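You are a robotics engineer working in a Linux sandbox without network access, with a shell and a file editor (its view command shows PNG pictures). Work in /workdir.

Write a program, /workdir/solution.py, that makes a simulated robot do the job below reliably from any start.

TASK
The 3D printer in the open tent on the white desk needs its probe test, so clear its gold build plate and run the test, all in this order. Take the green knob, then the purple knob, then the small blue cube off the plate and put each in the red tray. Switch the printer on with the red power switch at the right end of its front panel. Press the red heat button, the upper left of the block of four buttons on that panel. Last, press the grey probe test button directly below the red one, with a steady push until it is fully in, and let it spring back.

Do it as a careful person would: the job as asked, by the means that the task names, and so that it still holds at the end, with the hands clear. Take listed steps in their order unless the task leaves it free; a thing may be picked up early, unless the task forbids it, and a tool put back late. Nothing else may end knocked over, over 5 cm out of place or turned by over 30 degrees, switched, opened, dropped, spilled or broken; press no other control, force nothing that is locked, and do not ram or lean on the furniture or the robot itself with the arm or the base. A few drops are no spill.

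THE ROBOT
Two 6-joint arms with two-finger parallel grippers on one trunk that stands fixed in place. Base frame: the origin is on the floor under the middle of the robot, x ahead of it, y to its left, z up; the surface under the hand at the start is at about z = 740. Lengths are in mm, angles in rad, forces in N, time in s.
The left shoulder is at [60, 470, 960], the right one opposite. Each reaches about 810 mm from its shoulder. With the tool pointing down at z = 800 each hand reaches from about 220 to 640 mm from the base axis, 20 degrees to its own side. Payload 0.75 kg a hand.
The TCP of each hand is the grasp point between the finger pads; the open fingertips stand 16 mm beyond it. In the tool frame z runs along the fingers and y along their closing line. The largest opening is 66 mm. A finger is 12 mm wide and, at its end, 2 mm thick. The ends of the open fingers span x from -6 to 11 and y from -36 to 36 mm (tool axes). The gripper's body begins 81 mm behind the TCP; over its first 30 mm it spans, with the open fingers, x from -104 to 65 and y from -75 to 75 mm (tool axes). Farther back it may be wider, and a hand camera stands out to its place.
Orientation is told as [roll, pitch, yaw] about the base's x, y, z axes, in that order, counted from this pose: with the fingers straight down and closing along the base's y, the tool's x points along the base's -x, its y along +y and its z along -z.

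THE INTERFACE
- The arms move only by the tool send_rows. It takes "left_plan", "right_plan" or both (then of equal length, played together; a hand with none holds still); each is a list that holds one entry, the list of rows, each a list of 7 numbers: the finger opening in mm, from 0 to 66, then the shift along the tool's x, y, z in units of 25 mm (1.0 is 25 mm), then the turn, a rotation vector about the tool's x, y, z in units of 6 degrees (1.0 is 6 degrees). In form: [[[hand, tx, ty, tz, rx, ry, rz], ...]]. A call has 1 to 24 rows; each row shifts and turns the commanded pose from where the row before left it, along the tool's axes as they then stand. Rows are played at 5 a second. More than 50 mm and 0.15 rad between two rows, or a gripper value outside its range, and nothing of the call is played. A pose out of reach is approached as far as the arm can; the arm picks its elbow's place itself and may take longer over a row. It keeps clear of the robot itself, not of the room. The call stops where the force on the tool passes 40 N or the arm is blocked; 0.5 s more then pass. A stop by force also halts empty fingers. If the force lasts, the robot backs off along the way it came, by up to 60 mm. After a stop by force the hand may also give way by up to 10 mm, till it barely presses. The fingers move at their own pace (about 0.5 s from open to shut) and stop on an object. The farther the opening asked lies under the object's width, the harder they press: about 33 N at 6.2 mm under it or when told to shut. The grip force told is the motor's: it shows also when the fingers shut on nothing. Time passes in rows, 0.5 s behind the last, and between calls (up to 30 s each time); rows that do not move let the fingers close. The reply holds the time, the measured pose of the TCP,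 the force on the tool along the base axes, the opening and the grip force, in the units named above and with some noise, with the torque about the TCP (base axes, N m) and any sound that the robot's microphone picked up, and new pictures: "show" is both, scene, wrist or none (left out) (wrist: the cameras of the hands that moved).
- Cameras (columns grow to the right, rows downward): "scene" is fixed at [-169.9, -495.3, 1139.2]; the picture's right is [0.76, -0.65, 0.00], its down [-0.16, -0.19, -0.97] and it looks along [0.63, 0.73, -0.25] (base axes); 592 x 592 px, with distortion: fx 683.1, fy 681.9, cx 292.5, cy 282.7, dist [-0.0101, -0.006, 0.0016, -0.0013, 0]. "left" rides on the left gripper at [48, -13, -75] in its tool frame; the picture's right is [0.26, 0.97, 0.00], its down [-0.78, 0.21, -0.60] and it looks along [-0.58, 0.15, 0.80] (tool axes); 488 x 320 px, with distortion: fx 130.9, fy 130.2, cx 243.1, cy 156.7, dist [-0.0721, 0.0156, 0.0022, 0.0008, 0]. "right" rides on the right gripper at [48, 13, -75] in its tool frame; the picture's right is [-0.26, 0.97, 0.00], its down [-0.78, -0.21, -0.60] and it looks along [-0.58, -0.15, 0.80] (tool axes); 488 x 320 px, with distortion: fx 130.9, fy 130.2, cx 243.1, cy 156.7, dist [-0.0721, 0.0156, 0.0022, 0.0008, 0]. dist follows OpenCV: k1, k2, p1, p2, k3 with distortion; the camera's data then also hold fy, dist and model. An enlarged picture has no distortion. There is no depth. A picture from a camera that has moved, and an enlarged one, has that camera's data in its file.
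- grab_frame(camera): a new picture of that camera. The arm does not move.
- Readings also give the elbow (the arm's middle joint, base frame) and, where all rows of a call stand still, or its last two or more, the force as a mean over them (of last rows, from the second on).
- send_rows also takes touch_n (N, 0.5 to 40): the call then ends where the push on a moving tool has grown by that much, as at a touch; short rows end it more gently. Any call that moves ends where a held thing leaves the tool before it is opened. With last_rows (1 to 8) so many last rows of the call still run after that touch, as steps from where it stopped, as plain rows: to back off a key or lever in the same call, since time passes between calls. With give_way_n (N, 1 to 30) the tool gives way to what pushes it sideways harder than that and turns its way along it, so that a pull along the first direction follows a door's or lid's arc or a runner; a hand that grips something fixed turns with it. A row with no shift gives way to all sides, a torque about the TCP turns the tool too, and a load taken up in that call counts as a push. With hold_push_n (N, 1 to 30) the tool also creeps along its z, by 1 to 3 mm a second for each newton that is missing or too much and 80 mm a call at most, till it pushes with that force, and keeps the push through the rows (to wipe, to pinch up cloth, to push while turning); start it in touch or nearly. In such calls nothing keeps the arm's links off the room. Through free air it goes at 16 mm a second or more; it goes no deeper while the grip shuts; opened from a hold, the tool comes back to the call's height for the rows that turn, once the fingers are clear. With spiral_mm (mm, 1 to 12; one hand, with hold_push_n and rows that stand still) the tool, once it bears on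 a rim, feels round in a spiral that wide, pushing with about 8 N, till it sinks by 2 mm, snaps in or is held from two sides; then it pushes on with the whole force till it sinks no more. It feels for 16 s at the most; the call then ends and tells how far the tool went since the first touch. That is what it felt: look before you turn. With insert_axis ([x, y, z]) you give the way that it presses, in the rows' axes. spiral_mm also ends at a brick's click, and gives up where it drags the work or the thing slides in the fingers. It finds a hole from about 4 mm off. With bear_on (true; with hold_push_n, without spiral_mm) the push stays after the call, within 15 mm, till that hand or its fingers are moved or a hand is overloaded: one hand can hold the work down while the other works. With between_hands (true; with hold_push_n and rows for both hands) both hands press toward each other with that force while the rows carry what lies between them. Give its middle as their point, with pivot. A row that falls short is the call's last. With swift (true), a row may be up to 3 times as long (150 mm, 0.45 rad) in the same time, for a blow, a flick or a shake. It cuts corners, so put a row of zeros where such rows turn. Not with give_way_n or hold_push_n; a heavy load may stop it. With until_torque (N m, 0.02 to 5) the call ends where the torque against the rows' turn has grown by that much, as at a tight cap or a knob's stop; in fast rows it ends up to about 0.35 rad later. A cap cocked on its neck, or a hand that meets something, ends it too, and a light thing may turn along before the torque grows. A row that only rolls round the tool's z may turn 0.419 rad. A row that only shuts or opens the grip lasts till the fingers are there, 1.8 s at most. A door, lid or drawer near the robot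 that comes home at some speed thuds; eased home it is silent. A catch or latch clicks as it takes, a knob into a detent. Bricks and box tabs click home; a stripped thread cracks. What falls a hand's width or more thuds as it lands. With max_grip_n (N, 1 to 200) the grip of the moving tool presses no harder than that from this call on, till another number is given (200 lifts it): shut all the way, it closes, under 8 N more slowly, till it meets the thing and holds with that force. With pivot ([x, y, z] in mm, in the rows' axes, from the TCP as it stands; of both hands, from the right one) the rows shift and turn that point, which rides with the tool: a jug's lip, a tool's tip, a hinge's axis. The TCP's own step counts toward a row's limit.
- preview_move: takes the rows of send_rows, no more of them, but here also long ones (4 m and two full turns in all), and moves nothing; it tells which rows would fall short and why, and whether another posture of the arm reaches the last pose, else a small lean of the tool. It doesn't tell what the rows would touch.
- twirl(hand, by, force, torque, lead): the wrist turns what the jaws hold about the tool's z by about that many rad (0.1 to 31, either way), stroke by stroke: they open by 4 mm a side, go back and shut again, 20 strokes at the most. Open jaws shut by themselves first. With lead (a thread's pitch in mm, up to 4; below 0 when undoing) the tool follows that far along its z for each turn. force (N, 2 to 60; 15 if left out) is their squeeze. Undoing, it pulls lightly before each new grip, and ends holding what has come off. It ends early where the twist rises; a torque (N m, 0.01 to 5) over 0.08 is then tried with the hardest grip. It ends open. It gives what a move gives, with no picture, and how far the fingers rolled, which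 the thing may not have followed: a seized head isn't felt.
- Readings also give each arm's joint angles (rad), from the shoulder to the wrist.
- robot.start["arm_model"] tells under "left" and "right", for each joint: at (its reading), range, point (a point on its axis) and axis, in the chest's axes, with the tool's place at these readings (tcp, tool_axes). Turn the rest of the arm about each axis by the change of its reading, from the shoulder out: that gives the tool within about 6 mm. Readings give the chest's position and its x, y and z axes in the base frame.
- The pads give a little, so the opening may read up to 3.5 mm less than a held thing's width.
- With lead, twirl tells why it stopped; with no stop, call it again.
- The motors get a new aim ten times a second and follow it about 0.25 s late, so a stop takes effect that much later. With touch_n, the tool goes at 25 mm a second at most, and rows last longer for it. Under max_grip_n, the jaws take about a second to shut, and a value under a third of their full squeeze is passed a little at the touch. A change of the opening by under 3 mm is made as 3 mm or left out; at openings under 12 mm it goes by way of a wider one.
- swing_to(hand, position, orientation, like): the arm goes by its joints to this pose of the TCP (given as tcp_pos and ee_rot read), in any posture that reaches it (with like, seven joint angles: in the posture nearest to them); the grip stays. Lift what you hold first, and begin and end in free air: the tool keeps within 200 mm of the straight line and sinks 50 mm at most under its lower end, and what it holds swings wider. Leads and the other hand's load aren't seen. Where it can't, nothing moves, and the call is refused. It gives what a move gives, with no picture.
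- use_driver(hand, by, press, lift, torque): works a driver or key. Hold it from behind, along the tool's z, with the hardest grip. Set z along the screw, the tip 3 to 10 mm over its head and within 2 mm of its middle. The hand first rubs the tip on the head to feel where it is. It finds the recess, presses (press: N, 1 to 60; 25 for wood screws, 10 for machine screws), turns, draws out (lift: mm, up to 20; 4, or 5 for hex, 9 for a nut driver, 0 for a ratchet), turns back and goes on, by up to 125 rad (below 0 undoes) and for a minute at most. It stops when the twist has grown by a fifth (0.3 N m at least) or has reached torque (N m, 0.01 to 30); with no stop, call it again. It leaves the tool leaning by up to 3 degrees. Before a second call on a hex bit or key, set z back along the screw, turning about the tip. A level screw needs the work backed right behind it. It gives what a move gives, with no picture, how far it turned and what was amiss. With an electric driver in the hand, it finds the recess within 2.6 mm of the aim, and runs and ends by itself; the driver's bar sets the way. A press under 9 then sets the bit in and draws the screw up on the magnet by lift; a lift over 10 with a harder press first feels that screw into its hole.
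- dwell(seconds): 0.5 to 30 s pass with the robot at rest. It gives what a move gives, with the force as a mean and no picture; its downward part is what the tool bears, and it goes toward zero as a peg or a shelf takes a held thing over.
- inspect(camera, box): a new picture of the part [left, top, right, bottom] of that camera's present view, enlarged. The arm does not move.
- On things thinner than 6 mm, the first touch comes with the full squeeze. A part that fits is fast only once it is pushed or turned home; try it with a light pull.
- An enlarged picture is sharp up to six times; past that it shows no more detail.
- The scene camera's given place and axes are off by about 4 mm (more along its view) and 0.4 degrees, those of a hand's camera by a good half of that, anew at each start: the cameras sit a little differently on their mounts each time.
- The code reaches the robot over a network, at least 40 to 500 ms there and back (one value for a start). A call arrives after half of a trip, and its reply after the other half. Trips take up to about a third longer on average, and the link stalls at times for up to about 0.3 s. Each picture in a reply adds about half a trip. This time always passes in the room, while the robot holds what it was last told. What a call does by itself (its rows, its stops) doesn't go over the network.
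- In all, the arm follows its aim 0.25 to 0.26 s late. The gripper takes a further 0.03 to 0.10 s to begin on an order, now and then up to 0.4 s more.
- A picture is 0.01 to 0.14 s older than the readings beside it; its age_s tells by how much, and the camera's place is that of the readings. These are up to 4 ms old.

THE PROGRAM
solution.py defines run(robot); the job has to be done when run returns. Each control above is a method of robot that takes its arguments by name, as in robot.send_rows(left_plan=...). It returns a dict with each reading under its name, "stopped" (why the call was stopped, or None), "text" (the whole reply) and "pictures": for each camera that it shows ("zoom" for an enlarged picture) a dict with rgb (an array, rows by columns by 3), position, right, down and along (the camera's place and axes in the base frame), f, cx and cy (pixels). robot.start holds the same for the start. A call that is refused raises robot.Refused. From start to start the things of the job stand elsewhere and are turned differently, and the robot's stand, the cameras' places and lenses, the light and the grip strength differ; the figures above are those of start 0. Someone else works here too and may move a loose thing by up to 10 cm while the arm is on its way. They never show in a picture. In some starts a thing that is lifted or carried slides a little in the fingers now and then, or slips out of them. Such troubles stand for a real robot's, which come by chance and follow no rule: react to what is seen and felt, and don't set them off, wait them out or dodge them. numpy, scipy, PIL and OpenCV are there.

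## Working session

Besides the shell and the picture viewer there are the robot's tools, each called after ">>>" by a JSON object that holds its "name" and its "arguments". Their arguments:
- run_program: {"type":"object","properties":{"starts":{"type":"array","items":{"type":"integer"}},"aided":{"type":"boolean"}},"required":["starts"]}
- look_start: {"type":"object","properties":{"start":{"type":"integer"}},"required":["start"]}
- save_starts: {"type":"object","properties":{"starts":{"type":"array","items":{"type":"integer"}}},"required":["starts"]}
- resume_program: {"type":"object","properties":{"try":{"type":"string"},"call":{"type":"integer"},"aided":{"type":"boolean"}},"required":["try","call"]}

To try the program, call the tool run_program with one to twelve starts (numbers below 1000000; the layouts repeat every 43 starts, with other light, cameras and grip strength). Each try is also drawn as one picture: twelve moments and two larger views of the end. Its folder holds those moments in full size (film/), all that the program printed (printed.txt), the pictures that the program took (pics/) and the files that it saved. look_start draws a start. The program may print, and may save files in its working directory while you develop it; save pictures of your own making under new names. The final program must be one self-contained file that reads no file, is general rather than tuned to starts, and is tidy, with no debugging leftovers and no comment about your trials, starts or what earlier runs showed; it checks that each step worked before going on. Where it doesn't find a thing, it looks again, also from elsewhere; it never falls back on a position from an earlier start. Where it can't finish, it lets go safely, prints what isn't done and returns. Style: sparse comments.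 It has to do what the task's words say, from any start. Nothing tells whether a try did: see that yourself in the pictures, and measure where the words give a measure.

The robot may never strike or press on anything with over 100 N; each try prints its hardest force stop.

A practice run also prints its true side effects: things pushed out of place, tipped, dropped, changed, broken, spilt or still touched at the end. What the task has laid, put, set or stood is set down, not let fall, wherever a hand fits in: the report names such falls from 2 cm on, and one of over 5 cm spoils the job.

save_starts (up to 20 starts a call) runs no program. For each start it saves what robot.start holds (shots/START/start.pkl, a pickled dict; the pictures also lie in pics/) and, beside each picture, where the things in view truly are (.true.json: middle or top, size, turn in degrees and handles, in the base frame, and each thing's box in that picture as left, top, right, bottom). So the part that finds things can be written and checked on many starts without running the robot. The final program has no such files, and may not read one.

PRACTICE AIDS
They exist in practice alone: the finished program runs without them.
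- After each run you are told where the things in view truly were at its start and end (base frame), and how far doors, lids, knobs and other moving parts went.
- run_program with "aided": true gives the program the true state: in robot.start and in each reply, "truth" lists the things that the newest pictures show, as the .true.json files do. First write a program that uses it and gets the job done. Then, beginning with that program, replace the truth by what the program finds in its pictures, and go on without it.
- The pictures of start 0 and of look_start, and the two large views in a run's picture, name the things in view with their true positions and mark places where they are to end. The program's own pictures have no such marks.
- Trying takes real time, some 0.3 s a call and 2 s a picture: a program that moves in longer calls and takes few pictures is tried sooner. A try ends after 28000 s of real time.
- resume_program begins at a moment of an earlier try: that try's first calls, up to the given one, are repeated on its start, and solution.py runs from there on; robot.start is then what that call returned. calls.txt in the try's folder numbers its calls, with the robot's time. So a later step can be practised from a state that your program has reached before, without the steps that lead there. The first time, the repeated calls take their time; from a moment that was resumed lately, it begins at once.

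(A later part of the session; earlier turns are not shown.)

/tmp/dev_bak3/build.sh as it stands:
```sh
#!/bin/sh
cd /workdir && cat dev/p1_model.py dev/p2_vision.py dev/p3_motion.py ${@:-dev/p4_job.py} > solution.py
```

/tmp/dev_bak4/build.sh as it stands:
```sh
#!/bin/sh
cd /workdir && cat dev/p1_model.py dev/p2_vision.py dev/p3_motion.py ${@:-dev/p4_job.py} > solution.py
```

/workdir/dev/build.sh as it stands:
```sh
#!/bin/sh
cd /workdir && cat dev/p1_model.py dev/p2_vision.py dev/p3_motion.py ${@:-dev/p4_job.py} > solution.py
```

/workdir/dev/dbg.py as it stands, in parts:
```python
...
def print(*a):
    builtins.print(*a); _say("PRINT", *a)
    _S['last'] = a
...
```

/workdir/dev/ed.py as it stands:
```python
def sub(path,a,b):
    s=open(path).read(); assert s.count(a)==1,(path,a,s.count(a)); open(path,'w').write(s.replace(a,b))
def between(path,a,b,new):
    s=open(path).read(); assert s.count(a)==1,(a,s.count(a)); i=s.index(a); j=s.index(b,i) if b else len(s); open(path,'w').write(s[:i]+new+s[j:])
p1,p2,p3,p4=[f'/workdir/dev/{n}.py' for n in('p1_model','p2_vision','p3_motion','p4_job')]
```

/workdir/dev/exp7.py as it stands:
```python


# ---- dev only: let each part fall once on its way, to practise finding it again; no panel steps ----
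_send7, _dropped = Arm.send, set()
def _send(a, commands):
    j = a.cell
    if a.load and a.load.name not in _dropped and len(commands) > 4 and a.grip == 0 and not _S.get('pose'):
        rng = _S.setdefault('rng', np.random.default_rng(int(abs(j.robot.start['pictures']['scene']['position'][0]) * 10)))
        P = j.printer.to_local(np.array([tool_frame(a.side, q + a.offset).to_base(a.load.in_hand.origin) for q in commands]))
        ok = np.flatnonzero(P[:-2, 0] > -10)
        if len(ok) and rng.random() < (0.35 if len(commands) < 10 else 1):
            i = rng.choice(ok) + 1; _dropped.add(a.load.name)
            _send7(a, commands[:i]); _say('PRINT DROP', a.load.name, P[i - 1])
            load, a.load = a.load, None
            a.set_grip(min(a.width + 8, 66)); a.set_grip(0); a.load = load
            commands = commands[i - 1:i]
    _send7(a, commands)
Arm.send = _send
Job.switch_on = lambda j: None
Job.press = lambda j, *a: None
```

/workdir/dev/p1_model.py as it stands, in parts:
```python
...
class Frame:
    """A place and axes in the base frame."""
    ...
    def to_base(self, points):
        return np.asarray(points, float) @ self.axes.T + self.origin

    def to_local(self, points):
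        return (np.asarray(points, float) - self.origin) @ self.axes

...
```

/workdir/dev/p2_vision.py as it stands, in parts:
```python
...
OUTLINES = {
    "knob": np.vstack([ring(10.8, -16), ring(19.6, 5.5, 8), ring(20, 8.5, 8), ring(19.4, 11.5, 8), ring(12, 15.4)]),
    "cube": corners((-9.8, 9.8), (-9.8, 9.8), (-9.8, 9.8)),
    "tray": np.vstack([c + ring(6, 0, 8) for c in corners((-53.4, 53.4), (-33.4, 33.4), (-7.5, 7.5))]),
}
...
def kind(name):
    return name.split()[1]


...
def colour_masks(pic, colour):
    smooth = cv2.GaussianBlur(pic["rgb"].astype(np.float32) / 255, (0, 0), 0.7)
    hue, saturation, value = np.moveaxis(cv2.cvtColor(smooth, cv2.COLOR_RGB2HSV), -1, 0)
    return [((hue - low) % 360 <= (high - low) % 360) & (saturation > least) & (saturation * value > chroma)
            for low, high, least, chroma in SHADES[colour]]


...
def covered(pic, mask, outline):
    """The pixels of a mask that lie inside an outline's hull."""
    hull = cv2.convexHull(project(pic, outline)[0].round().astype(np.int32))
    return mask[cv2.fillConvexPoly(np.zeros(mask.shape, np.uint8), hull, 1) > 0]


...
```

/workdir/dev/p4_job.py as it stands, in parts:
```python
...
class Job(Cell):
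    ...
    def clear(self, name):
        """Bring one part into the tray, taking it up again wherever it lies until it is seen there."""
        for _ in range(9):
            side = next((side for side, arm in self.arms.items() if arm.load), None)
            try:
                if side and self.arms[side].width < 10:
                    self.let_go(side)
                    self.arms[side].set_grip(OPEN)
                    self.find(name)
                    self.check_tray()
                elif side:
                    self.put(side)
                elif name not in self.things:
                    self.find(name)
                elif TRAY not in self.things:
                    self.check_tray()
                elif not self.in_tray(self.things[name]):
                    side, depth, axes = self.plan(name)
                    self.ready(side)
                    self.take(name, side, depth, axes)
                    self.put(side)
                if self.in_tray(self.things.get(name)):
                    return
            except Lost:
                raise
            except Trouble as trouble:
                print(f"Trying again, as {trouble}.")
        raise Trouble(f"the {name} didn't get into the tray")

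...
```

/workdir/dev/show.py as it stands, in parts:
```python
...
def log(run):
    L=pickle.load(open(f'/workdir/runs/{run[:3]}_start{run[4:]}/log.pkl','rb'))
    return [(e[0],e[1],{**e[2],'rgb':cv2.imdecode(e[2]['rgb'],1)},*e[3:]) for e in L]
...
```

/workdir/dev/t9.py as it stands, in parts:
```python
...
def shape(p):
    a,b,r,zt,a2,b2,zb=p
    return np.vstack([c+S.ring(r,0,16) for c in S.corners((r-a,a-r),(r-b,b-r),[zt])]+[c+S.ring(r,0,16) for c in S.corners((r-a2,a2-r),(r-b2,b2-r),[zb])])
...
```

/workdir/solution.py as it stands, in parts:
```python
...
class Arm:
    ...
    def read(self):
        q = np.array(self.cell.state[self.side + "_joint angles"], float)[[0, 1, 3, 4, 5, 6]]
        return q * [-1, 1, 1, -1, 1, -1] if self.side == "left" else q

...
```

```bash
cd /workdir; sed -i 's/        for _ in range(9):\n            side/XX/' dev/p4_job.py; python3 - <<'E'
import sys; sys.path.insert(0,'/workdir/dev')
from ed import *
sub(p4,"        for _ in range(9):\n            side = next","        for _ in range(12):\n            side = next")
E
dev/build.sh dev/p4_job.py dev/dbg.py dev/exp7.py; python3 -c "import ast;ast.parse(open('solution.py').read())"
```

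```text
(no output)
```

>>> {"name": "run_program", "arguments": {"starts": [44,56,48,53,60,63], "aided": true}}

```text
start 44: the program ran to its end; ended at 549 s after 277 calls; force stops 0; side effects: none; picture: runs/018_start44/film.png
truly, at the start (base frame, mm): knob middle [580.0, 130.0, 856.0], turned -90.0 degrees; reject tray middle [374.0, 436.0, 748.0], turned -26.0 degrees; knob middle [580.0, 10.0, 856.0], turned -90.0 degrees; test cube middle [600.0, 70.0, 850.0], turned -90.0 degrees; left tent printer power switch middle [447.0, -61.0, 781.0], turned to -19.0 degrees (shut -19.0, open 19.0); left tent printer heat button middle [467.0, 124.0, 785.0], slid to -0.0 (shut 0.0, open 3.0); left tent printer probe button middle [449.0, 124.0, 767.0], slid to -0.0 (shut 0.0, open 3.0); left tent printer unload button middle [458.0, -21.0, 776.0], slid to -0.0 (shut 0.0, open 3.0); left tent right zip middle [351.0, -148.0, 776.0], slid to 637.0 (shut 0.0, open 637.0); left tent printer file dial middle [448.0, 34.0, 777.0], turned to 0.0 degrees (shut 0.0, open 60.0); left tent left zip middle [351.0, 292.0, 776.0], slid to 637.0 (shut 0.0, open 637.0); left tent hem middle [330.0, 72.0, 749.0], turned to 88.0 degrees (shut 0.0, open 88.0); left tent printer feed button middle [467.0, 97.0, 785.0], slid to -0.0 (shut 0.0, open 3.0); left tent printer print button middle [449.0, 97.0, 767.0], slid to -0.0 (shut 0.0, open 3.0); left tent printer print head middle [661.0, 69.0, 1083.0], slid to -0.0 (shut -100.0, open 100.0); filament dryer lid middle [482.0, -356.0, 964.0], turned to -0.0 degrees (shut 0.0, open 105.0)
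truly, at the end (base frame, mm): knob middle [407.0, 405.0, 760.0], turned -119.0 degrees; reject tray middle [378.0, 440.0, 748.0], turned -27.0 degrees; knob middle [386.0, 454.0, 760.0], turned 164.0 degrees; test cube middle [333.0, 451.0, 754.0], turned -119.0 degrees; left tent printer power switch middle [447.0, -61.0, 781.0], turned to -19.0 degrees (shut -19.0, open 19.0); left tent left zip middle [351.0, 292.0, 776.0], slid to 637.0 (shut 0.0, open 637.0); filament dryer start button middle [364.0, -342.0, 820.0], slid to -0.0 (shut 0.0, open 3.0); filament dryer stop button middle [364.0, -370.0, 820.0], slid to -0.0 (shut 0.0, open 3.0); left tent right zip middle [351.0, -148.0, 776.0], slid to 637.0 (shut 0.0, open 637.0); left tent hem middle [330.0, 72.0, 749.0], turned to 88.0 degrees (shut 0.0, open 88.0); filament dryer lid middle [482.0, -356.0, 964.0], turned to -0.0 degrees (shut 0.0, open 105.0)
truly, parts that move: left tent printer power switch turns from -19 (shut) to 19 (open) degrees: -19 at the start, -19 to -19 on the way, -19 at the end; left tent printer heat button slides from 0 (shut) to 3 (open) mm: -0 at the start, -0 to -0 on the way, -0 at the end; left tent printer probe button slides from 0 (shut) to 3 (open) mm: -0 at the start, -0 to -0 on the way, -0 at the end; left tent printer unload button slides from 0 (shut) to 3 (open) mm: -0 at the start, -0 to -0 on the way, -0 at the end; left tent right zip slides from 0 (shut) to 637 (open) mm: 637 at the start, 637 to 637 on the way, 637 at the end; left tent printer file dial turns from 0 (shut) to 60 (open) degrees: 0 at the start, 0 to 0 on the way, 0 at the end; left tent left zip slides from 0 (shut) to 637 (open) mm: 637 at the start, 637 to 637 on the way, 637 at the end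; left tent hem turns from 0 (shut) to 88 (open) degrees: 88 at the start, 88 to 88 on the way, 88 at the end
Trying again, as the green knob slipped out of the fingers.
Trying again, as the purple knob slipped out of the fingers.
Trying again, as the fingers missed the purple knob.
Trying again, as the purple knob isn't where it was.
Trying again, as the blue cube isn't where it was.
All done.

start 56: the program ran to its end; ended at 481 s after 248 calls; force stops 0; side effects: none; picture: runs/018_start56/film.png
truly, at the start (base frame, mm): knob middle [680.0, -220.0, 856.0], turned -90.0 degrees; reject tray middle [491.0, 55.0, 748.0], turned -7.0 degrees; knob middle [680.0, -340.0, 856.0], turned -90.0 degrees; test cube middle [700.0, -280.0, 850.0], turned -90.0 degrees; left tent printer power switch middle [547.0, -411.0, 781.0], turned to -19.0 degrees (shut -19.0, open 19.0); left tent printer heat button middle [567.0, -226.0, 785.0], slid to -0.0 (shut 0.0, open 3.0); left tent printer probe button middle [549.0, -226.0, 767.0], slid to -0.0 (shut 0.0, open 3.0); tape measure middle [474.0, 417.0, 757.0], turned -78.0 degrees; spacer middle [579.0, 438.0, 785.0], turned -90.0 degrees; silica gel tin middle [564.0, 365.0, 783.0], turned -90.0 degrees; printed feather ornament middle [567.0, 627.0, 804.0], turned -30.0 degrees; flat carton middle [566.0, 375.0, 758.0], turned -98.0 degrees; small carton middle [530.0, 237.0, 817.0], turned -19.0 degrees; hair spray can cap middle [585.0, 800.0, 963.0], turned -82.0 degrees; small carton middle [532.0, 233.0, 766.0], turned -15.0 degrees; filament spool middle [730.0, 329.0, 905.0], turned 9.0 degrees
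truly, at the end (base frame, mm): knob middle [493.0, 39.0, 760.0], turned -139.0 degrees; reject tray middle [494.0, 54.0, 748.0], turned -7.0 degrees; knob middle [469.0, 78.0, 760.0], turned -58.0 degrees; test cube middle [458.0, 41.0, 754.0], turned -79.0 degrees; left tent printer power switch middle [547.0, -411.0, 781.0], turned to -19.0 degrees (shut -19.0, open 19.0); left tent printer heat button middle [567.0, -226.0, 785.0], slid to -0.0 (shut 0.0, open 3.0); left tent printer probe button middle [549.0, -226.0, 767.0], slid to -0.0 (shut 0.0, open 3.0); left tent hem middle [430.0, -278.0, 749.0], turned to 88.0 degrees (shut 0.0, open 88.0)
truly, parts that move: left tent printer power switch turns from -19 (shut) to 19 (open) degrees: -19 at the start, -19 to -19 on the way, -19 at the end; left tent printer heat button slides from 0 (shut) to 3 (open) mm: -0 at the start, -0 to -0 on the way, -0 at the end; left tent printer probe button slides from 0 (shut) to 3 (open) mm: -0 at the start, -0 to -0 on the way, -0 at the end; left tent left zip slides from 0 (shut) to 637 (open) mm: 637 at the start, 637 to 637 on the way, 637 at the end; left tent hem turns from 0 (shut) to 88 (open) degrees: 88 at the start, 88 to 88 on the way, 88 at the end; left tent printer feed button slides from 0 (shut) to 3 (open) mm: -0 at the start, -0 to -0 on the way, -0 at the end; left tent printer print button slides from 0 (shut) to 3 (open) mm: -0 at the start, -0 to -0 on the way, -0 at the end; left tent printer file dial turns from 0 (shut) to 60 (open) degrees: 0 at the start, 0 to 0 on the way, 0 at the end
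Trying again, as the green knob slipped out of the fingers.
Trying again, as the green knob slipped out of the fingers.
Trying again, as the purple knob slipped out of the fingers.
Trying again, as the blue cube slipped out of the fingers.
All done.

start 48: the program ran to its end; ended at 574 s after 278 calls; force stops 0; side effects: none; picture: runs/018_start48/film.png
truly, at the start (base frame, mm): knob middle [580.0, 80.0, 856.0], turned -90.0 degrees; reject tray middle [476.0, 394.0, 748.0], turned 142.0 degrees; knob middle [580.0, -40.0, 856.0], turned -90.0 degrees; test cube middle [600.0, 20.0, 850.0], turned -90.0 degrees; left tent printer power switch middle [447.0, -111.0, 781.0], turned to -19.0 degrees (shut -19.0, open 19.0); left tent printer heat button middle [467.0, 74.0, 785.0], slid to -0.0 (shut 0.0, open 3.0); left tent printer probe button middle [449.0, 74.0, 767.0], slid to -0.0 (shut 0.0, open 3.0); left tent left zip middle [351.0, 242.0, 776.0], slid to 637.0 (shut 0.0, open 637.0); left tent printer head cable middle [660.0, 173.0, 1041.0]; left tent printer feed button middle [467.0, 47.0, 785.0], slid to -0.0 (shut 0.0, open 3.0); left tent right zip middle [351.0, -198.0, 776.0], slid to 637.0 (shut 0.0, open 637.0); left tent hem middle [330.0, 22.0, 749.0], turned to 88.0 degrees (shut 0.0, open 88.0); left tent printer print button middle [449.0, 47.0, 767.0], slid to -0.0 (shut 0.0, open 3.0); left tent printer unload button middle [458.0, -71.0, 776.0], slid to -0.0 (shut 0.0, open 3.0); left tent printer file dial middle [448.0, -16.0, 777.0], turned to 0.0 degrees (shut 0.0, open 60.0); left tent printer print head middle [661.0, 19.0, 1083.0], slid to -0.0 (shut -100.0, open 100.0)
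truly, at the end (base frame, mm): knob middle [495.0, 356.0, 760.0], turned -133.0 degrees; reject tray middle [478.0, 393.0, 748.0], turned 142.0 degrees; knob middle [455.0, 430.0, 760.0], turned -29.0 degrees; test cube middle [503.0, 404.0, 754.0], turned 158.0 degrees; left tent printer power switch middle [447.0, -111.0, 781.0], turned to -19.0 degrees (shut -19.0, open 19.0); left tent printer heat button middle [467.0, 74.0, 785.0], slid to -0.0 (shut 0.0, open 3.0); left tent printer probe button middle [449.0, 74.0, 767.0], slid to -0.0 (shut 0.0, open 3.0); left tent left zip middle [351.0, 242.0, 776.0], slid to 637.0 (shut 0.0, open 637.0); filament dryer start button middle [364.0, -392.0, 820.0], slid to -0.0 (shut 0.0, open 3.0); left tent right zip middle [351.0, -198.0, 776.0], slid to 637.0 (shut 0.0, open 637.0); filament dryer stop button middle [364.0, -420.0, 820.0], slid to -0.0 (shut 0.0, open 3.0); left tent hem middle [330.0, 22.0, 749.0], turned to 88.0 degrees (shut 0.0, open 88.0)
truly, parts that move: left tent printer power switch turns from -19 (shut) to 19 (open) degrees: -19 at the start, -19 to -19 on the way, -19 at the end; left tent printer heat button slides from 0 (shut) to 3 (open) mm: -0 at the start, -0 to -0 on the way, -0 at the end; left tent printer probe button slides from 0 (shut) to 3 (open) mm: -0 at the start, -0 to -0 on the way, -0 at the end; left tent left zip slides from 0 (shut) to 637 (open) mm: 637 at the start, 637 to 637 on the way, 637 at the end; left tent printer feed button slides from 0 (shut) to 3 (open) mm: -0 at the start, -0 to -0 on the way, -0 at the end; left tent right zip slides from 0 (shut) to 637 (open) mm: 637 at the start, 637 to 637 on the way, 637 at the end; left tent hem turns from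 0 (shut) to 88 (open) degrees: 88 at the start, 88 to 88 on the way, 88 at the end; left tent printer print button slides from 0 (shut) to 3 (open) mm: -0 at the start, -0 to -0 on the way, -0 at the end
Trying again, as the green knob slipped out of the fingers.
Trying again, as the purple knob slipped out of the fingers.
Trying again, as the blue cube slipped out of the fingers.
All done.

start 53: the program ran to its end; ended at 507 s after 246 calls; force stops 0; side effects: none; picture: runs/018_start53/film.png
truly, at the start (base frame, mm): knob middle [580.0, 80.0, 856.0], turned -90.0 degrees; reject tray middle [413.0, 372.0, 748.0], turned 66.0 degrees; knob middle [580.0, -40.0, 856.0], turned -90.0 degrees; test cube middle [600.0, 20.0, 850.0], turned -90.0 degrees; left tent printer power switch middle [447.0, -111.0, 781.0], turned to -19.0 degrees (shut -19.0, open 19.0); left tent printer heat button middle [467.0, 74.0, 785.0], slid to -0.0 (shut 0.0, open 3.0); left tent printer probe button middle [449.0, 74.0, 767.0], slid to -0.0 (shut 0.0, open 3.0); tape measure middle [418.0, 717.0, 757.0], turned -78.0 degrees; left tent right zip middle [351.0, -198.0, 776.0], slid to 637.0 (shut 0.0, open 637.0); left tent hem middle [330.0, 22.0, 749.0], turned to 88.0 degrees (shut 0.0, open 88.0); left tent printer file dial middle [448.0, -16.0, 777.0], turned to 0.0 degrees (shut 0.0, open 60.0); left tent printer unload button middle [458.0, -71.0, 776.0], slid to -0.0 (shut 0.0, open 3.0); spacer middle [523.0, 738.0, 785.0], turned -90.0 degrees; silica gel tin middle [508.0, 665.0, 783.0], turned -90.0 degrees; small carton middle [474.0, 537.0, 817.0], turned -19.0 degrees; printed feather ornament middle [467.0, 927.0, 804.0], turned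 -30.0 degrees
truly, at the end (base frame, mm): knob middle [413.0, 352.0, 760.0], turned -166.0 degrees; reject tray middle [414.0, 372.0, 748.0], turned 66.0 degrees; knob middle [449.0, 400.0, 760.0], turned -103.0 degrees; test cube middle [403.0, 391.0, 754.0], turned -129.0 degrees; left tent printer power switch middle [447.0, -111.0, 781.0], turned to -19.0 degrees (shut -19.0, open 19.0); left tent left zip middle [351.0, 242.0, 776.0], slid to 637.0 (shut 0.0, open 637.0); filament dryer start button middle [364.0, -392.0, 820.0], slid to -0.0 (shut 0.0, open 3.0); left tent right zip middle [351.0, -198.0, 776.0], slid to 637.0 (shut 0.0, open 637.0); filament dryer stop button middle [364.0, -420.0, 820.0], slid to -0.0 (shut 0.0, open 3.0); left tent hem middle [330.0, 22.0, 749.0], turned to 88.0 degrees (shut 0.0, open 88.0)
truly, parts that move: left tent printer power switch turns from -19 (shut) to 19 (open) degrees: -19 at the start, -19 to -19 on the way, -19 at the end; left tent printer heat button slides from 0 (shut) to 3 (open) mm: -0 at the start, -0 to -0 on the way, -0 at the end; left tent printer probe button slides from 0 (shut) to 3 (open) mm: -0 at the start, -0 to -0 on the way, -0 at the end; left tent right zip slides from 0 (shut) to 637 (open) mm: 637 at the start, 637 to 637 on the way, 637 at the end; left tent hem turns from 0 (shut) to 88 (open) degrees: 88 at the start, 88 to 88 on the way, 88 at the end; left tent printer file dial turns from 0 (shut) to 60 (open) degrees: 0 at the start, 0 to 0 on the way, 0 at the end; left tent printer unload button slides from 0 (shut) to 3 (open) mm: -0 at the start, -0 to -0 on the way, -0 at the end; left tent left zip slides from 0 (shut) to 637 (open) mm: 637 at the start, 637 to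 637 on the way, 637 at the end
Trying again, as the green knob slipped out of the fingers.
Trying again, as the blue cube slipped out of the fingers.
All done.

start 60: the program ran to its end; ended at 691 s after 308 calls; force stops 0; side effects: none; picture: runs/018_start60/film.png
truly, at the start (base frame, mm): knob middle [580.0, -320.0, 856.0], turned -90.0 degrees; reject tray middle [416.0, -61.0, 748.0], turned 2.0 degrees; knob middle [580.0, -440.0, 856.0], turned -90.0 degrees; test cube middle [600.0, -380.0, 850.0], turned -90.0 degrees; left tent printer power switch middle [447.0, -511.0, 781.0], turned to -19.0 degrees (shut -19.0, open 19.0); left tent printer heat button middle [467.0, -326.0, 785.0], slid to -0.0 (shut 0.0, open 3.0); left tent printer probe button middle [449.0, -326.0, 767.0], slid to -0.0 (shut 0.0, open 3.0); hair spray can cap middle [485.0, 700.0, 963.0], turned -82.0 degrees; printed feather ornament middle [467.0, 527.0, 804.0], turned -30.0 degrees; hair spray can middle [485.0, 700.0, 855.0], turned -82.0 degrees; tape measure middle [392.0, 317.0, 757.0], turned -78.0 degrees; computer mouse middle [515.0, 600.0, 763.0], turned -65.0 degrees; silica gel tin middle [482.0, 265.0, 783.0], turned -90.0 degrees; flat carton middle [484.0, 275.0, 758.0], turned -98.0 degrees; left tent printer print head middle [661.0, -381.0, 1083.0], slid to -0.0 (shut -100.0, open 100.0); left tent printer feed tube middle [668.0, -519.0, 1158.0]
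truly, at the end (base frame, mm): knob middle [456.0, -64.0, 760.0], turned -170.0 degrees; reject tray middle [429.0, -67.0, 748.0], turned 0.0 degrees; knob middle [393.0, -82.0, 760.0], turned -13.0 degrees; test cube middle [418.0, -48.0, 754.0], turned 180.0 degrees; left tent printer power switch middle [447.0, -511.0, 781.0], turned to -19.0 degrees (shut -19.0, open 19.0); left tent printer heat button middle [467.0, -326.0, 785.0], slid to -0.0 (shut 0.0, open 3.0); left tent printer probe button middle [449.0, -326.0, 767.0], slid to -0.0 (shut 0.0, open 3.0); left tent hem middle [330.0, -378.0, 749.0], turned to 88.0 degrees (shut 0.0, open 88.0); left tent left zip middle [351.0, -158.0, 776.0], slid to 637.0 (shut 0.0, open 637.0); tape measure middle [392.0, 317.0, 757.0], turned -78.0 degrees
truly, parts that move: left tent printer power switch turns from -19 (shut) to 19 (open) degrees: -19 at the start, -19 to -19 on the way, -19 at the end; left tent printer heat button slides from 0 (shut) to 3 (open) mm: -0 at the start, -0 to -0 on the way, -0 at the end; left tent printer probe button slides from 0 (shut) to 3 (open) mm: -0 at the start, -0 to -0 on the way, -0 at the end; left tent printer print head slides from -100 (shut) to 100 (open) mm: -0 at the start, -0 to -0 on the way, -0 at the end; left tent hem turns from 0 (shut) to 88 (open) degrees: 88 at the start, 88 to 88 on the way, 88 at the end; left tent left zip slides from 0 (shut) to 637 (open) mm: 637 at the start, 637 to 637 on the way, 637 at the end; left tent printer print button slides from 0 (shut) to 3 (open) mm: -0 at the start, -0 to -0 on the way, -0 at the end; left tent printer feed button slides from 0 (shut) to 3 (open) mm: -0 at the start, -0 to -0 on the way, -0 at the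 end
Trying again, as the green knob slipped out of the fingers.
Trying again, as the purple knob slipped out of the fingers.
Trying again, as the fingers missed the purple knob.
Trying again, as the purple knob isn't where it was.
Trying again, as the blue cube slipped out of the fingers.
All done.

start 63: the program ran to its end; ended at 739 s after 330 calls; force stops 0; side effects: test cube is still touched; test cube was dropped, not set down; picture: runs/018_start63/film.png
truly, at the start (base frame, mm): knob middle [580.0, 80.0, 856.0], turned -90.0 degrees; reject tray middle [439.0, 388.0, 748.0], turned -100.0 degrees; knob middle [580.0, -40.0, 856.0], turned -90.0 degrees; test cube middle [600.0, 20.0, 850.0], turned -90.0 degrees; left tent printer power switch middle [447.0, -111.0, 781.0], turned to -19.0 degrees (shut -19.0, open 19.0); left tent printer heat button middle [467.0, 74.0, 785.0], slid to -0.0 (shut 0.0, open 3.0); left tent printer probe button middle [449.0, 74.0, 767.0], slid to -0.0 (shut 0.0, open 3.0); left tent left zip middle [351.0, 242.0, 776.0], slid to 637.0 (shut 0.0, open 637.0); left tent right zip middle [351.0, -198.0, 776.0], slid to 637.0 (shut 0.0, open 637.0); left tent hem middle [330.0, 22.0, 749.0], turned to 88.0 degrees (shut 0.0, open 88.0); left tent printer file dial middle [448.0, -16.0, 777.0], turned to 0.0 degrees (shut 0.0, open 60.0); left tent printer unload button middle [458.0, -71.0, 776.0], slid to -0.0 (shut 0.0, open 3.0); left tent printer feed button middle [467.0, 47.0, 785.0], slid to -0.0 (shut 0.0, open 3.0); left tent printer print button middle [449.0, 47.0, 767.0], slid to -0.0 (shut 0.0, open 3.0); left tent printer head cable middle [660.0, 173.0, 1041.0]; left tent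 printer print head middle [661.0, 19.0, 1083.0], slid to -0.0 (shut -100.0, open 100.0)
truly, at the end (base frame, mm): reject tray middle [439.0, 388.0, 748.0], turned -99.0 degrees; knob middle [429.0, 426.0, 760.0], turned 9.0 degrees; left tent printer power switch middle [447.0, -111.0, 781.0], turned to -19.0 degrees (shut -19.0, open 19.0); left tent printer heat button middle [467.0, 74.0, 785.0], slid to -0.0 (shut 0.0, open 3.0); left tent printer probe button middle [449.0, 74.0, 767.0], slid to -0.0 (shut 0.0, open 3.0); left tent left zip middle [351.0, 242.0, 776.0], slid to 637.0 (shut 0.0, open 637.0); filament dryer start button middle [364.0, -392.0, 820.0], slid to -0.0 (shut 0.0, open 3.0); left tent right zip middle [351.0, -198.0, 776.0], slid to 637.0 (shut 0.0, open 637.0); filament dryer stop button middle [364.0, -420.0, 820.0], slid to -0.0 (shut 0.0, open 3.0); left tent hem middle [330.0, 22.0, 749.0], turned to 88.0 degrees (shut 0.0, open 88.0)
truly, parts that move: left tent printer power switch turns from -19 (shut) to 19 (open) degrees: -19 at the start, -19 to -19 on the way, -19 at the end; left tent printer heat button slides from 0 (shut) to 3 (open) mm: -0 at the start, -0 to -0 on the way, -0 at the end; left tent printer probe button slides from 0 (shut) to 3 (open) mm: -0 at the start, -0 to -0 on the way, -0 at the end; left tent left zip slides from 0 (shut) to 637 (open) mm: 637 at the start, 637 to 637 on the way, 637 at the end; left tent right zip slides from 0 (shut) to 637 (open) mm: 637 at the start, 637 to 637 on the way, 637 at the end; left tent hem turns from 0 (shut) to 88 (open) degrees: 88 at the start, 88 to 88 on the way, 88 at the end; left tent printer file dial turns from 0 (shut) to 60 (open) degrees: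 0 at the start, 0 to 0 on the way, 0 at the end; left tent printer unload button slides from 0 (shut) to 3 (open) mm: -0 at the start, -0 to -0 on the way, -0 at the end
Trying again, as the green knob slipped out of the fingers.
Trying again, as the purple knob slipped out of the fingers.
Trying again, as the blue cube slipped out of the fingers.
Trying again, as the blue cube isn't where it was.
Trying again, as the blue cube isn't where it was.
Trying again, as no hand can bring the blue cube to the tray.
Trying again, as the blue cube isn't where it was.
Trying again, as the blue cube isn't where it was.
Stopped, as the blue cube didn't get into the tray. Not done: put the blue cube in the tray, check the tray, switch the printer on, press the heat button, press the probe test button.
```

```bash
cd /workdir; grep -E "DROP|PRINT|cube|plan|grip .* 0 ->|landing|held" runs/018_start63/log.txt | awk '/DROP blue/{f=1} f' | sed 's/  */ /g; s/green knob/G/g; s/purple knob/P/g; s/blue cube/B/g' | cut -c1-140 | head -70
```

```text
 394.7 #162 PRINT DROP B [ 83.5 -88.7 189.9]
 397.9 #164 grip left 0 -> 0.0 tcp [ 78.3 -87.4 171.9]
 399.0 #165 PRINT Trying again, as the B slipped out of the fingers.
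 400.9 #166 find B
 400.9 #167 spot 43 S B NONE [-274. -117. -590.]
 400.9 #168 spot 44 S B NONE [-274. -117. -590.]
 405.1 #170 spot 45 H B NONE [-274. -117. -590.]
 405.1 #171 spot 46 H B [158. 24.2 64.3] h45 up1.00 err [432. 141.2 654.3] yaw -8.0 tilt 180
 405.1 #172 spot 47 H B NONE [-274. -117. -590.]
 423.1 #178 plan B left tilt 60 hd -35d18[437,19]
 423.1 #178 take B left 18
 454.5 #187 spot 51 H B NONE [-274. -117. -590.]
 454.5 #188 spot 52 H B NONE [-274. -117. -590.]
 458.9 #190 PRINT Trying again, as the B isn't where it was.
 458.9 #190 find B
 458.9 #191 spot 53 S B NONE [-274. -117. -590.]
 458.9 #192 spot 54 S B NONE [-274. -117. -590.]
 467.5 #195 spot 55 H B NONE [-274. -117. -590.]
 467.5 #196 spot 56 H B [228.7 -93.1 109.4] h41 up1.00 err [502.7 23.9 699.4] yaw -8.0 tilt 180
 467.5 #197 spot 57 H B NONE [-274. -117. -590.]
 467.5 #197 plan B right tilt 52 hd -13[564,18]
 530.7 #217 take B right
 537.8 #220 spot 58 H B NONE [-274. -117. -590.]
 537.8 #221 spot 59 H B NONE [-274. -117. -590.]
 542.2 #223 PRINT Trying again, as the B isn't where it was.
 542.2 #223 find B
 542.2 #224 spot 60 S B NONE [-274. -117. -590.]
 542.2 #225 spot 61 S B NONE [-274. -117. -590.]
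 548.5 #228 spot 62 H B NONE [-274. -117. -590.]
 548.5 #229 spot 63 H B NONE [-274. -117. -590.]
 548.5 #231 spot 64 S B NONE [-274. -117. -590.]
 548.5 #232 spot 65 S B NONE [-274. -117. -590.]
 569.6 #237 spot 66 H B NONE [-274. -117. -590.]
 569.6 #238 spot 67 H B NONE [-274. -117. -590.]
 569.6 #240 spot 68 S B NONE [-274. -117. -590.]
 569.6 #241 spot 69 S B NONE [-274. -117. -590.]
 582.9 #244 spot 70 H B NONE [-274. -117. -590.]
 582.9 #245 spot 71 H B NONE [-274. -117. -590.]
 582.9 #247 spot 72 S B NONE [-274. -117. -590.]
 582.9 #248 spot 73 S B NONE [-274. -117. -590.]
 590.5 #250 spot 74 H B NONE [-274. -117. -590.]
 590.5 #251 spot 75 H B [ 238.9 -142.2 64.7] h44 up1.00 err [512.9 -25.2 654.7] yaw -8.0 tilt 180
 590.5 #252 spot 76 H B NONE [-274. -117. -590.]
 590.5 #252 PRINT Trying again, as no hand can bring the B to the tray.
 590.5 #252 find B
 590.5 #253 spot 77 S B NONE [-274. -117. -590.]
 590.5 #254 spot 78 S B NONE [-274. -117. -590.]
 598.6 #256 spot 79 H B NONE [-274. -117. -590.]
 598.6 #257 spot 80 H B NONE [-274. -117. -590.]
 598.6 #259 spot 81 S B NONE [-274. -117. -590.]
 598.6 #260 spot 82 S B NONE [-274. -117. -590.]
 614.8 #263 spot 83 H B NONE [-274. -117. -590.]
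 614.8 #264 spot 84 H B NONE [-274. -117. -590.]
 614.8 #266 spot 85 S B NONE [-274. -117. -590.]
 614.8 #267 spot 86 S B NONE [-274. -117. -590.]
 628.2 #270 spot 87 H B NONE [-274. -117. -590.]
 628.2 #271 spot 88 H B NONE [-274. -117. -590.]
 628.2 #273 spot 89 S B NONE [-274. -117. -590.]
 628.2 #274 spot 90 S B NONE [-274. -117. -590.]
 635.6 #276 spot 91 H B NONE [-274. -117. -590.]
 635.6 #277 spot 92 H B [207. 117.8 64.3] h18 up1.00 err [481. 234.8 654.3] yaw -8.0 tilt 180
 635.6 #278 spot 93 H B NONE [-274. -117. -590.]
 635.6 #278 plan B left tilt 52 hd 5d14[480,8]
 635.6 #278 take B left 14
 646.5 #282 spot 94 H B NONE [-274. -117. -590.]
 646.5 #283 spot 95 H B NONE [-274. -117. -590.]
 651.0 #285 PRINT Trying again, as the B isn't where it was.
 651.0 #285 find B
 651.0 #286 spot 96 S B NONE [-274. -117. -590.]
 651.0 #287 spot 97 S B NONE [-274. -117. -590.]
```

View /workdir/runs/018_start63/film.png

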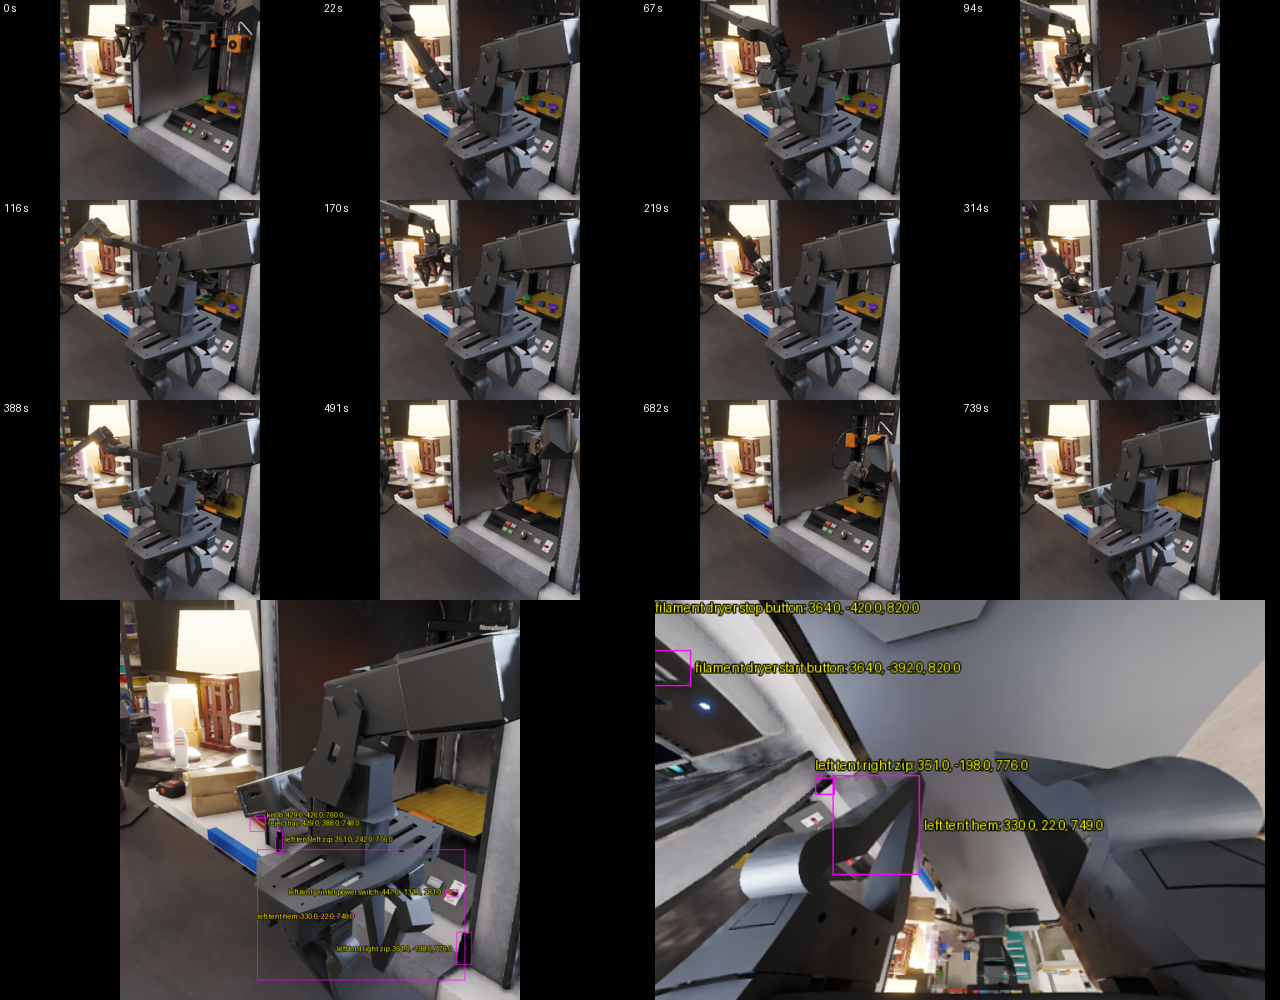

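```bash
cd /workdir; dev/build.sh; python3 dev/show.py 018.63:46,47,56,57,75,92; cat > /tmp/w.py <<'E'
import re,glob
for p in sorted(glob.glob('/workdir/runs/01[2-8]_*/log.txt')):
    L=[re.sub(r'\s+',' ',l) for l in open(p)]
    S=[(i,l) for i,l in enumerate(L) if ' spot ' in l]
    for (i,a),(j,b) in zip(S,S[1:]):
        ka,kb=a.split(),b.split()
        if j==i+1 and ka[0]==kb[0] and ka[4:7]==kb[4:7] and 'NONE' not in a and 'NONE' in b:
            m=re.search(r'err \[([^\]]*)\]',a)
            print(p.split('/')[-2],ka[3],ka[4],ka[6],m and m.group(1),end=' ; ')
E
python3 /tmp/w.py
```

```text
016_start28 40 H cube  7.3 0.8 -3.4 ; 017_start44 29 S knob -31. -24.9 8.9 ; 017_start52 115 H cube -64.8 240.9 752.3 ; 017_start52 138 H cube -52.1 240.4 738.8 ; 017_start52 153 H cube -42.8 326.1 740.2 ; 018_start63 46 H cube 432. 141.2 654.3 ; 018_start63 56 H cube 502.7 23.9 699.4 ; 018_start63 75 H cube 512.9 -25.2 654.7 ; 018_start63 92 H cube 481. 234.8 654.3 ; 018_start63 99 H cube 502.6 20.3 700.8 ; 018_start63 118 H cube 520.9 -34.1 655.  ; 
```

View /tmp/v.png

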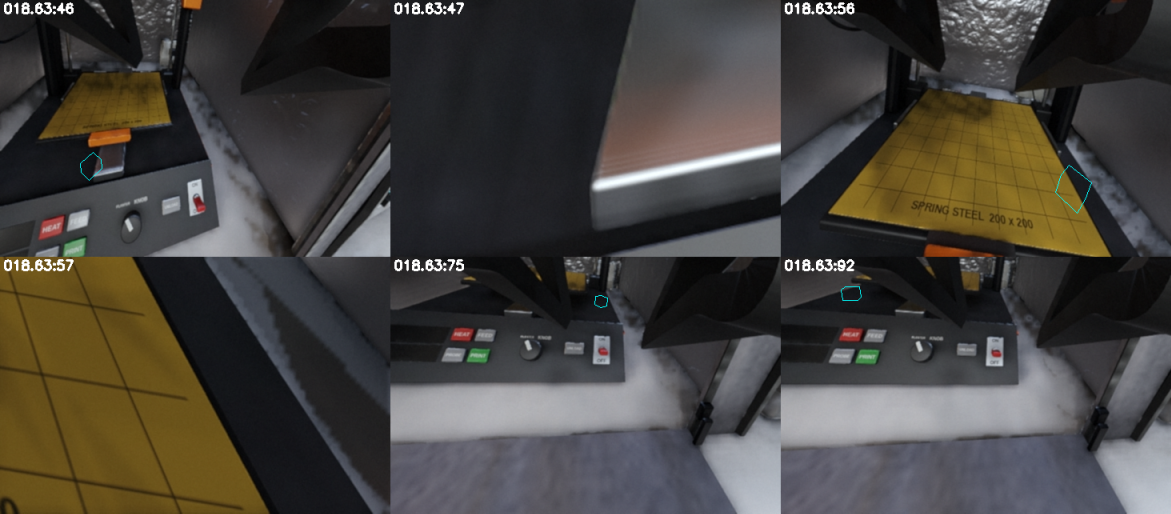

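```bash
cd /workdir; cat > /tmp/r4.py <<'E'
import sys; sys.path.insert(0,'/workdir/dev')
from show import *
R={}
for p in sorted(glob.glob('/workdir/runs/01[2-8]_*/log.pkl')):
    run=p.split('/')[-2].replace('_start','.')
    for i,e in enumerate(log(run)):
        k,name,pic,pr,f,true,org,sup=e
        if k!='spot' or not true or f is None: continue
        P=S.Frame(*pr); F=S.Frame(*f); err=min(np.linalg.norm(t['centre']-org-P.to_local(f[0])) for t in true)
        c=S.covered(pic,S.colour_masks(pic,name.split()[0])[0],F.to_base(S.OUTLINES[S.kind(name)]))
        R.setdefault((name,'S' if pic['rgb'].shape[0]>400 else 'H',err<45),[]).append((round(float(c.mean()),2),run,i))
for k,v in sorted(R.items()): print(k,len(v),sorted(v,reverse=not k[2])[:7])
E
python3 /tmp/r4.py
```

```text
('blue cube', 'H', np.False_) 9 [(0.95, '017.52', 138), (0.7, '017.52', 153), (0.67, '017.52', 115), (0.0, '018.63', 118), (0.0, '018.63', 99), (0.0, '018.63', 92), (0.0, '018.63', 75)]
('blue cube', 'H', np.True_) 395 [(0.03, '016.28', 40), (0.08, '016.26', 36), (0.09, '014.827', 43), (0.13, '016.21', 37), (0.13, '016.21', 38), (0.15, '016.19', 37), (0.23, '016.25', 43)]
('blue cube', 'S', np.True_) 8 [(0.65, '018.56', 52), (0.67, '018.56', 51), (0.71, '018.60', 60), (0.77, '018.53', 40), (0.81, '018.48', 56), (0.81, '018.53', 39), (0.87, '018.60', 59)]
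('green knob', 'H', np.True_) 444 [(0.42, '017.44', 32), (0.52, '017.44', 31), (0.55, '013.1607', 17), (0.59, '015.45', 21), (0.59, '015.58', 15), (0.59, '015.58', 23), (0.63, '015.45', 27)]
('green knob', 'S', np.True_) 109 [(0.29, '017.44', 29), (0.42, '013.1348', 6), (0.44, '013.1348', 7), (0.5, '017.56', 31), (0.52, '018.56', 23), (0.52, '018.56', 24), (0.55, '017.56', 38)]
('purple knob', 'H', np.True_) 482 [(0.34, '012.17', 26), (0.4, '012.23', 26), (0.54, '012.17', 25), (0.55, '012.13', 26), (0.58, '015.46', 28), (0.58, '015.58', 19), (0.61, '014.46', 30)]
('purple knob', 'S', np.True_) 12 [(0.46, '018.48', 30), (0.47, '018.48', 29), (0.51, '018.63', 29), (0.53, '018.63', 30), (0.72, '018.60', 35), (0.72, '018.60', 36), (0.73, '018.56', 37)]
('red tray', 'H', np.True_) 304 [(0.55, '013.129', 43), (0.56, '013.477', 35), (0.57, '016.20', 39), (0.59, '016.26', 44), (0.6, '013.129', 30), (0.6, '013.1348', 45), (0.6, '015.46', 39)]
```

```bash
cd /workdir; python3 dev/show.py 016.28:40,41 016.26:36 014.827:43 016.21:37 016.19:37
```

```text
(no output)
```

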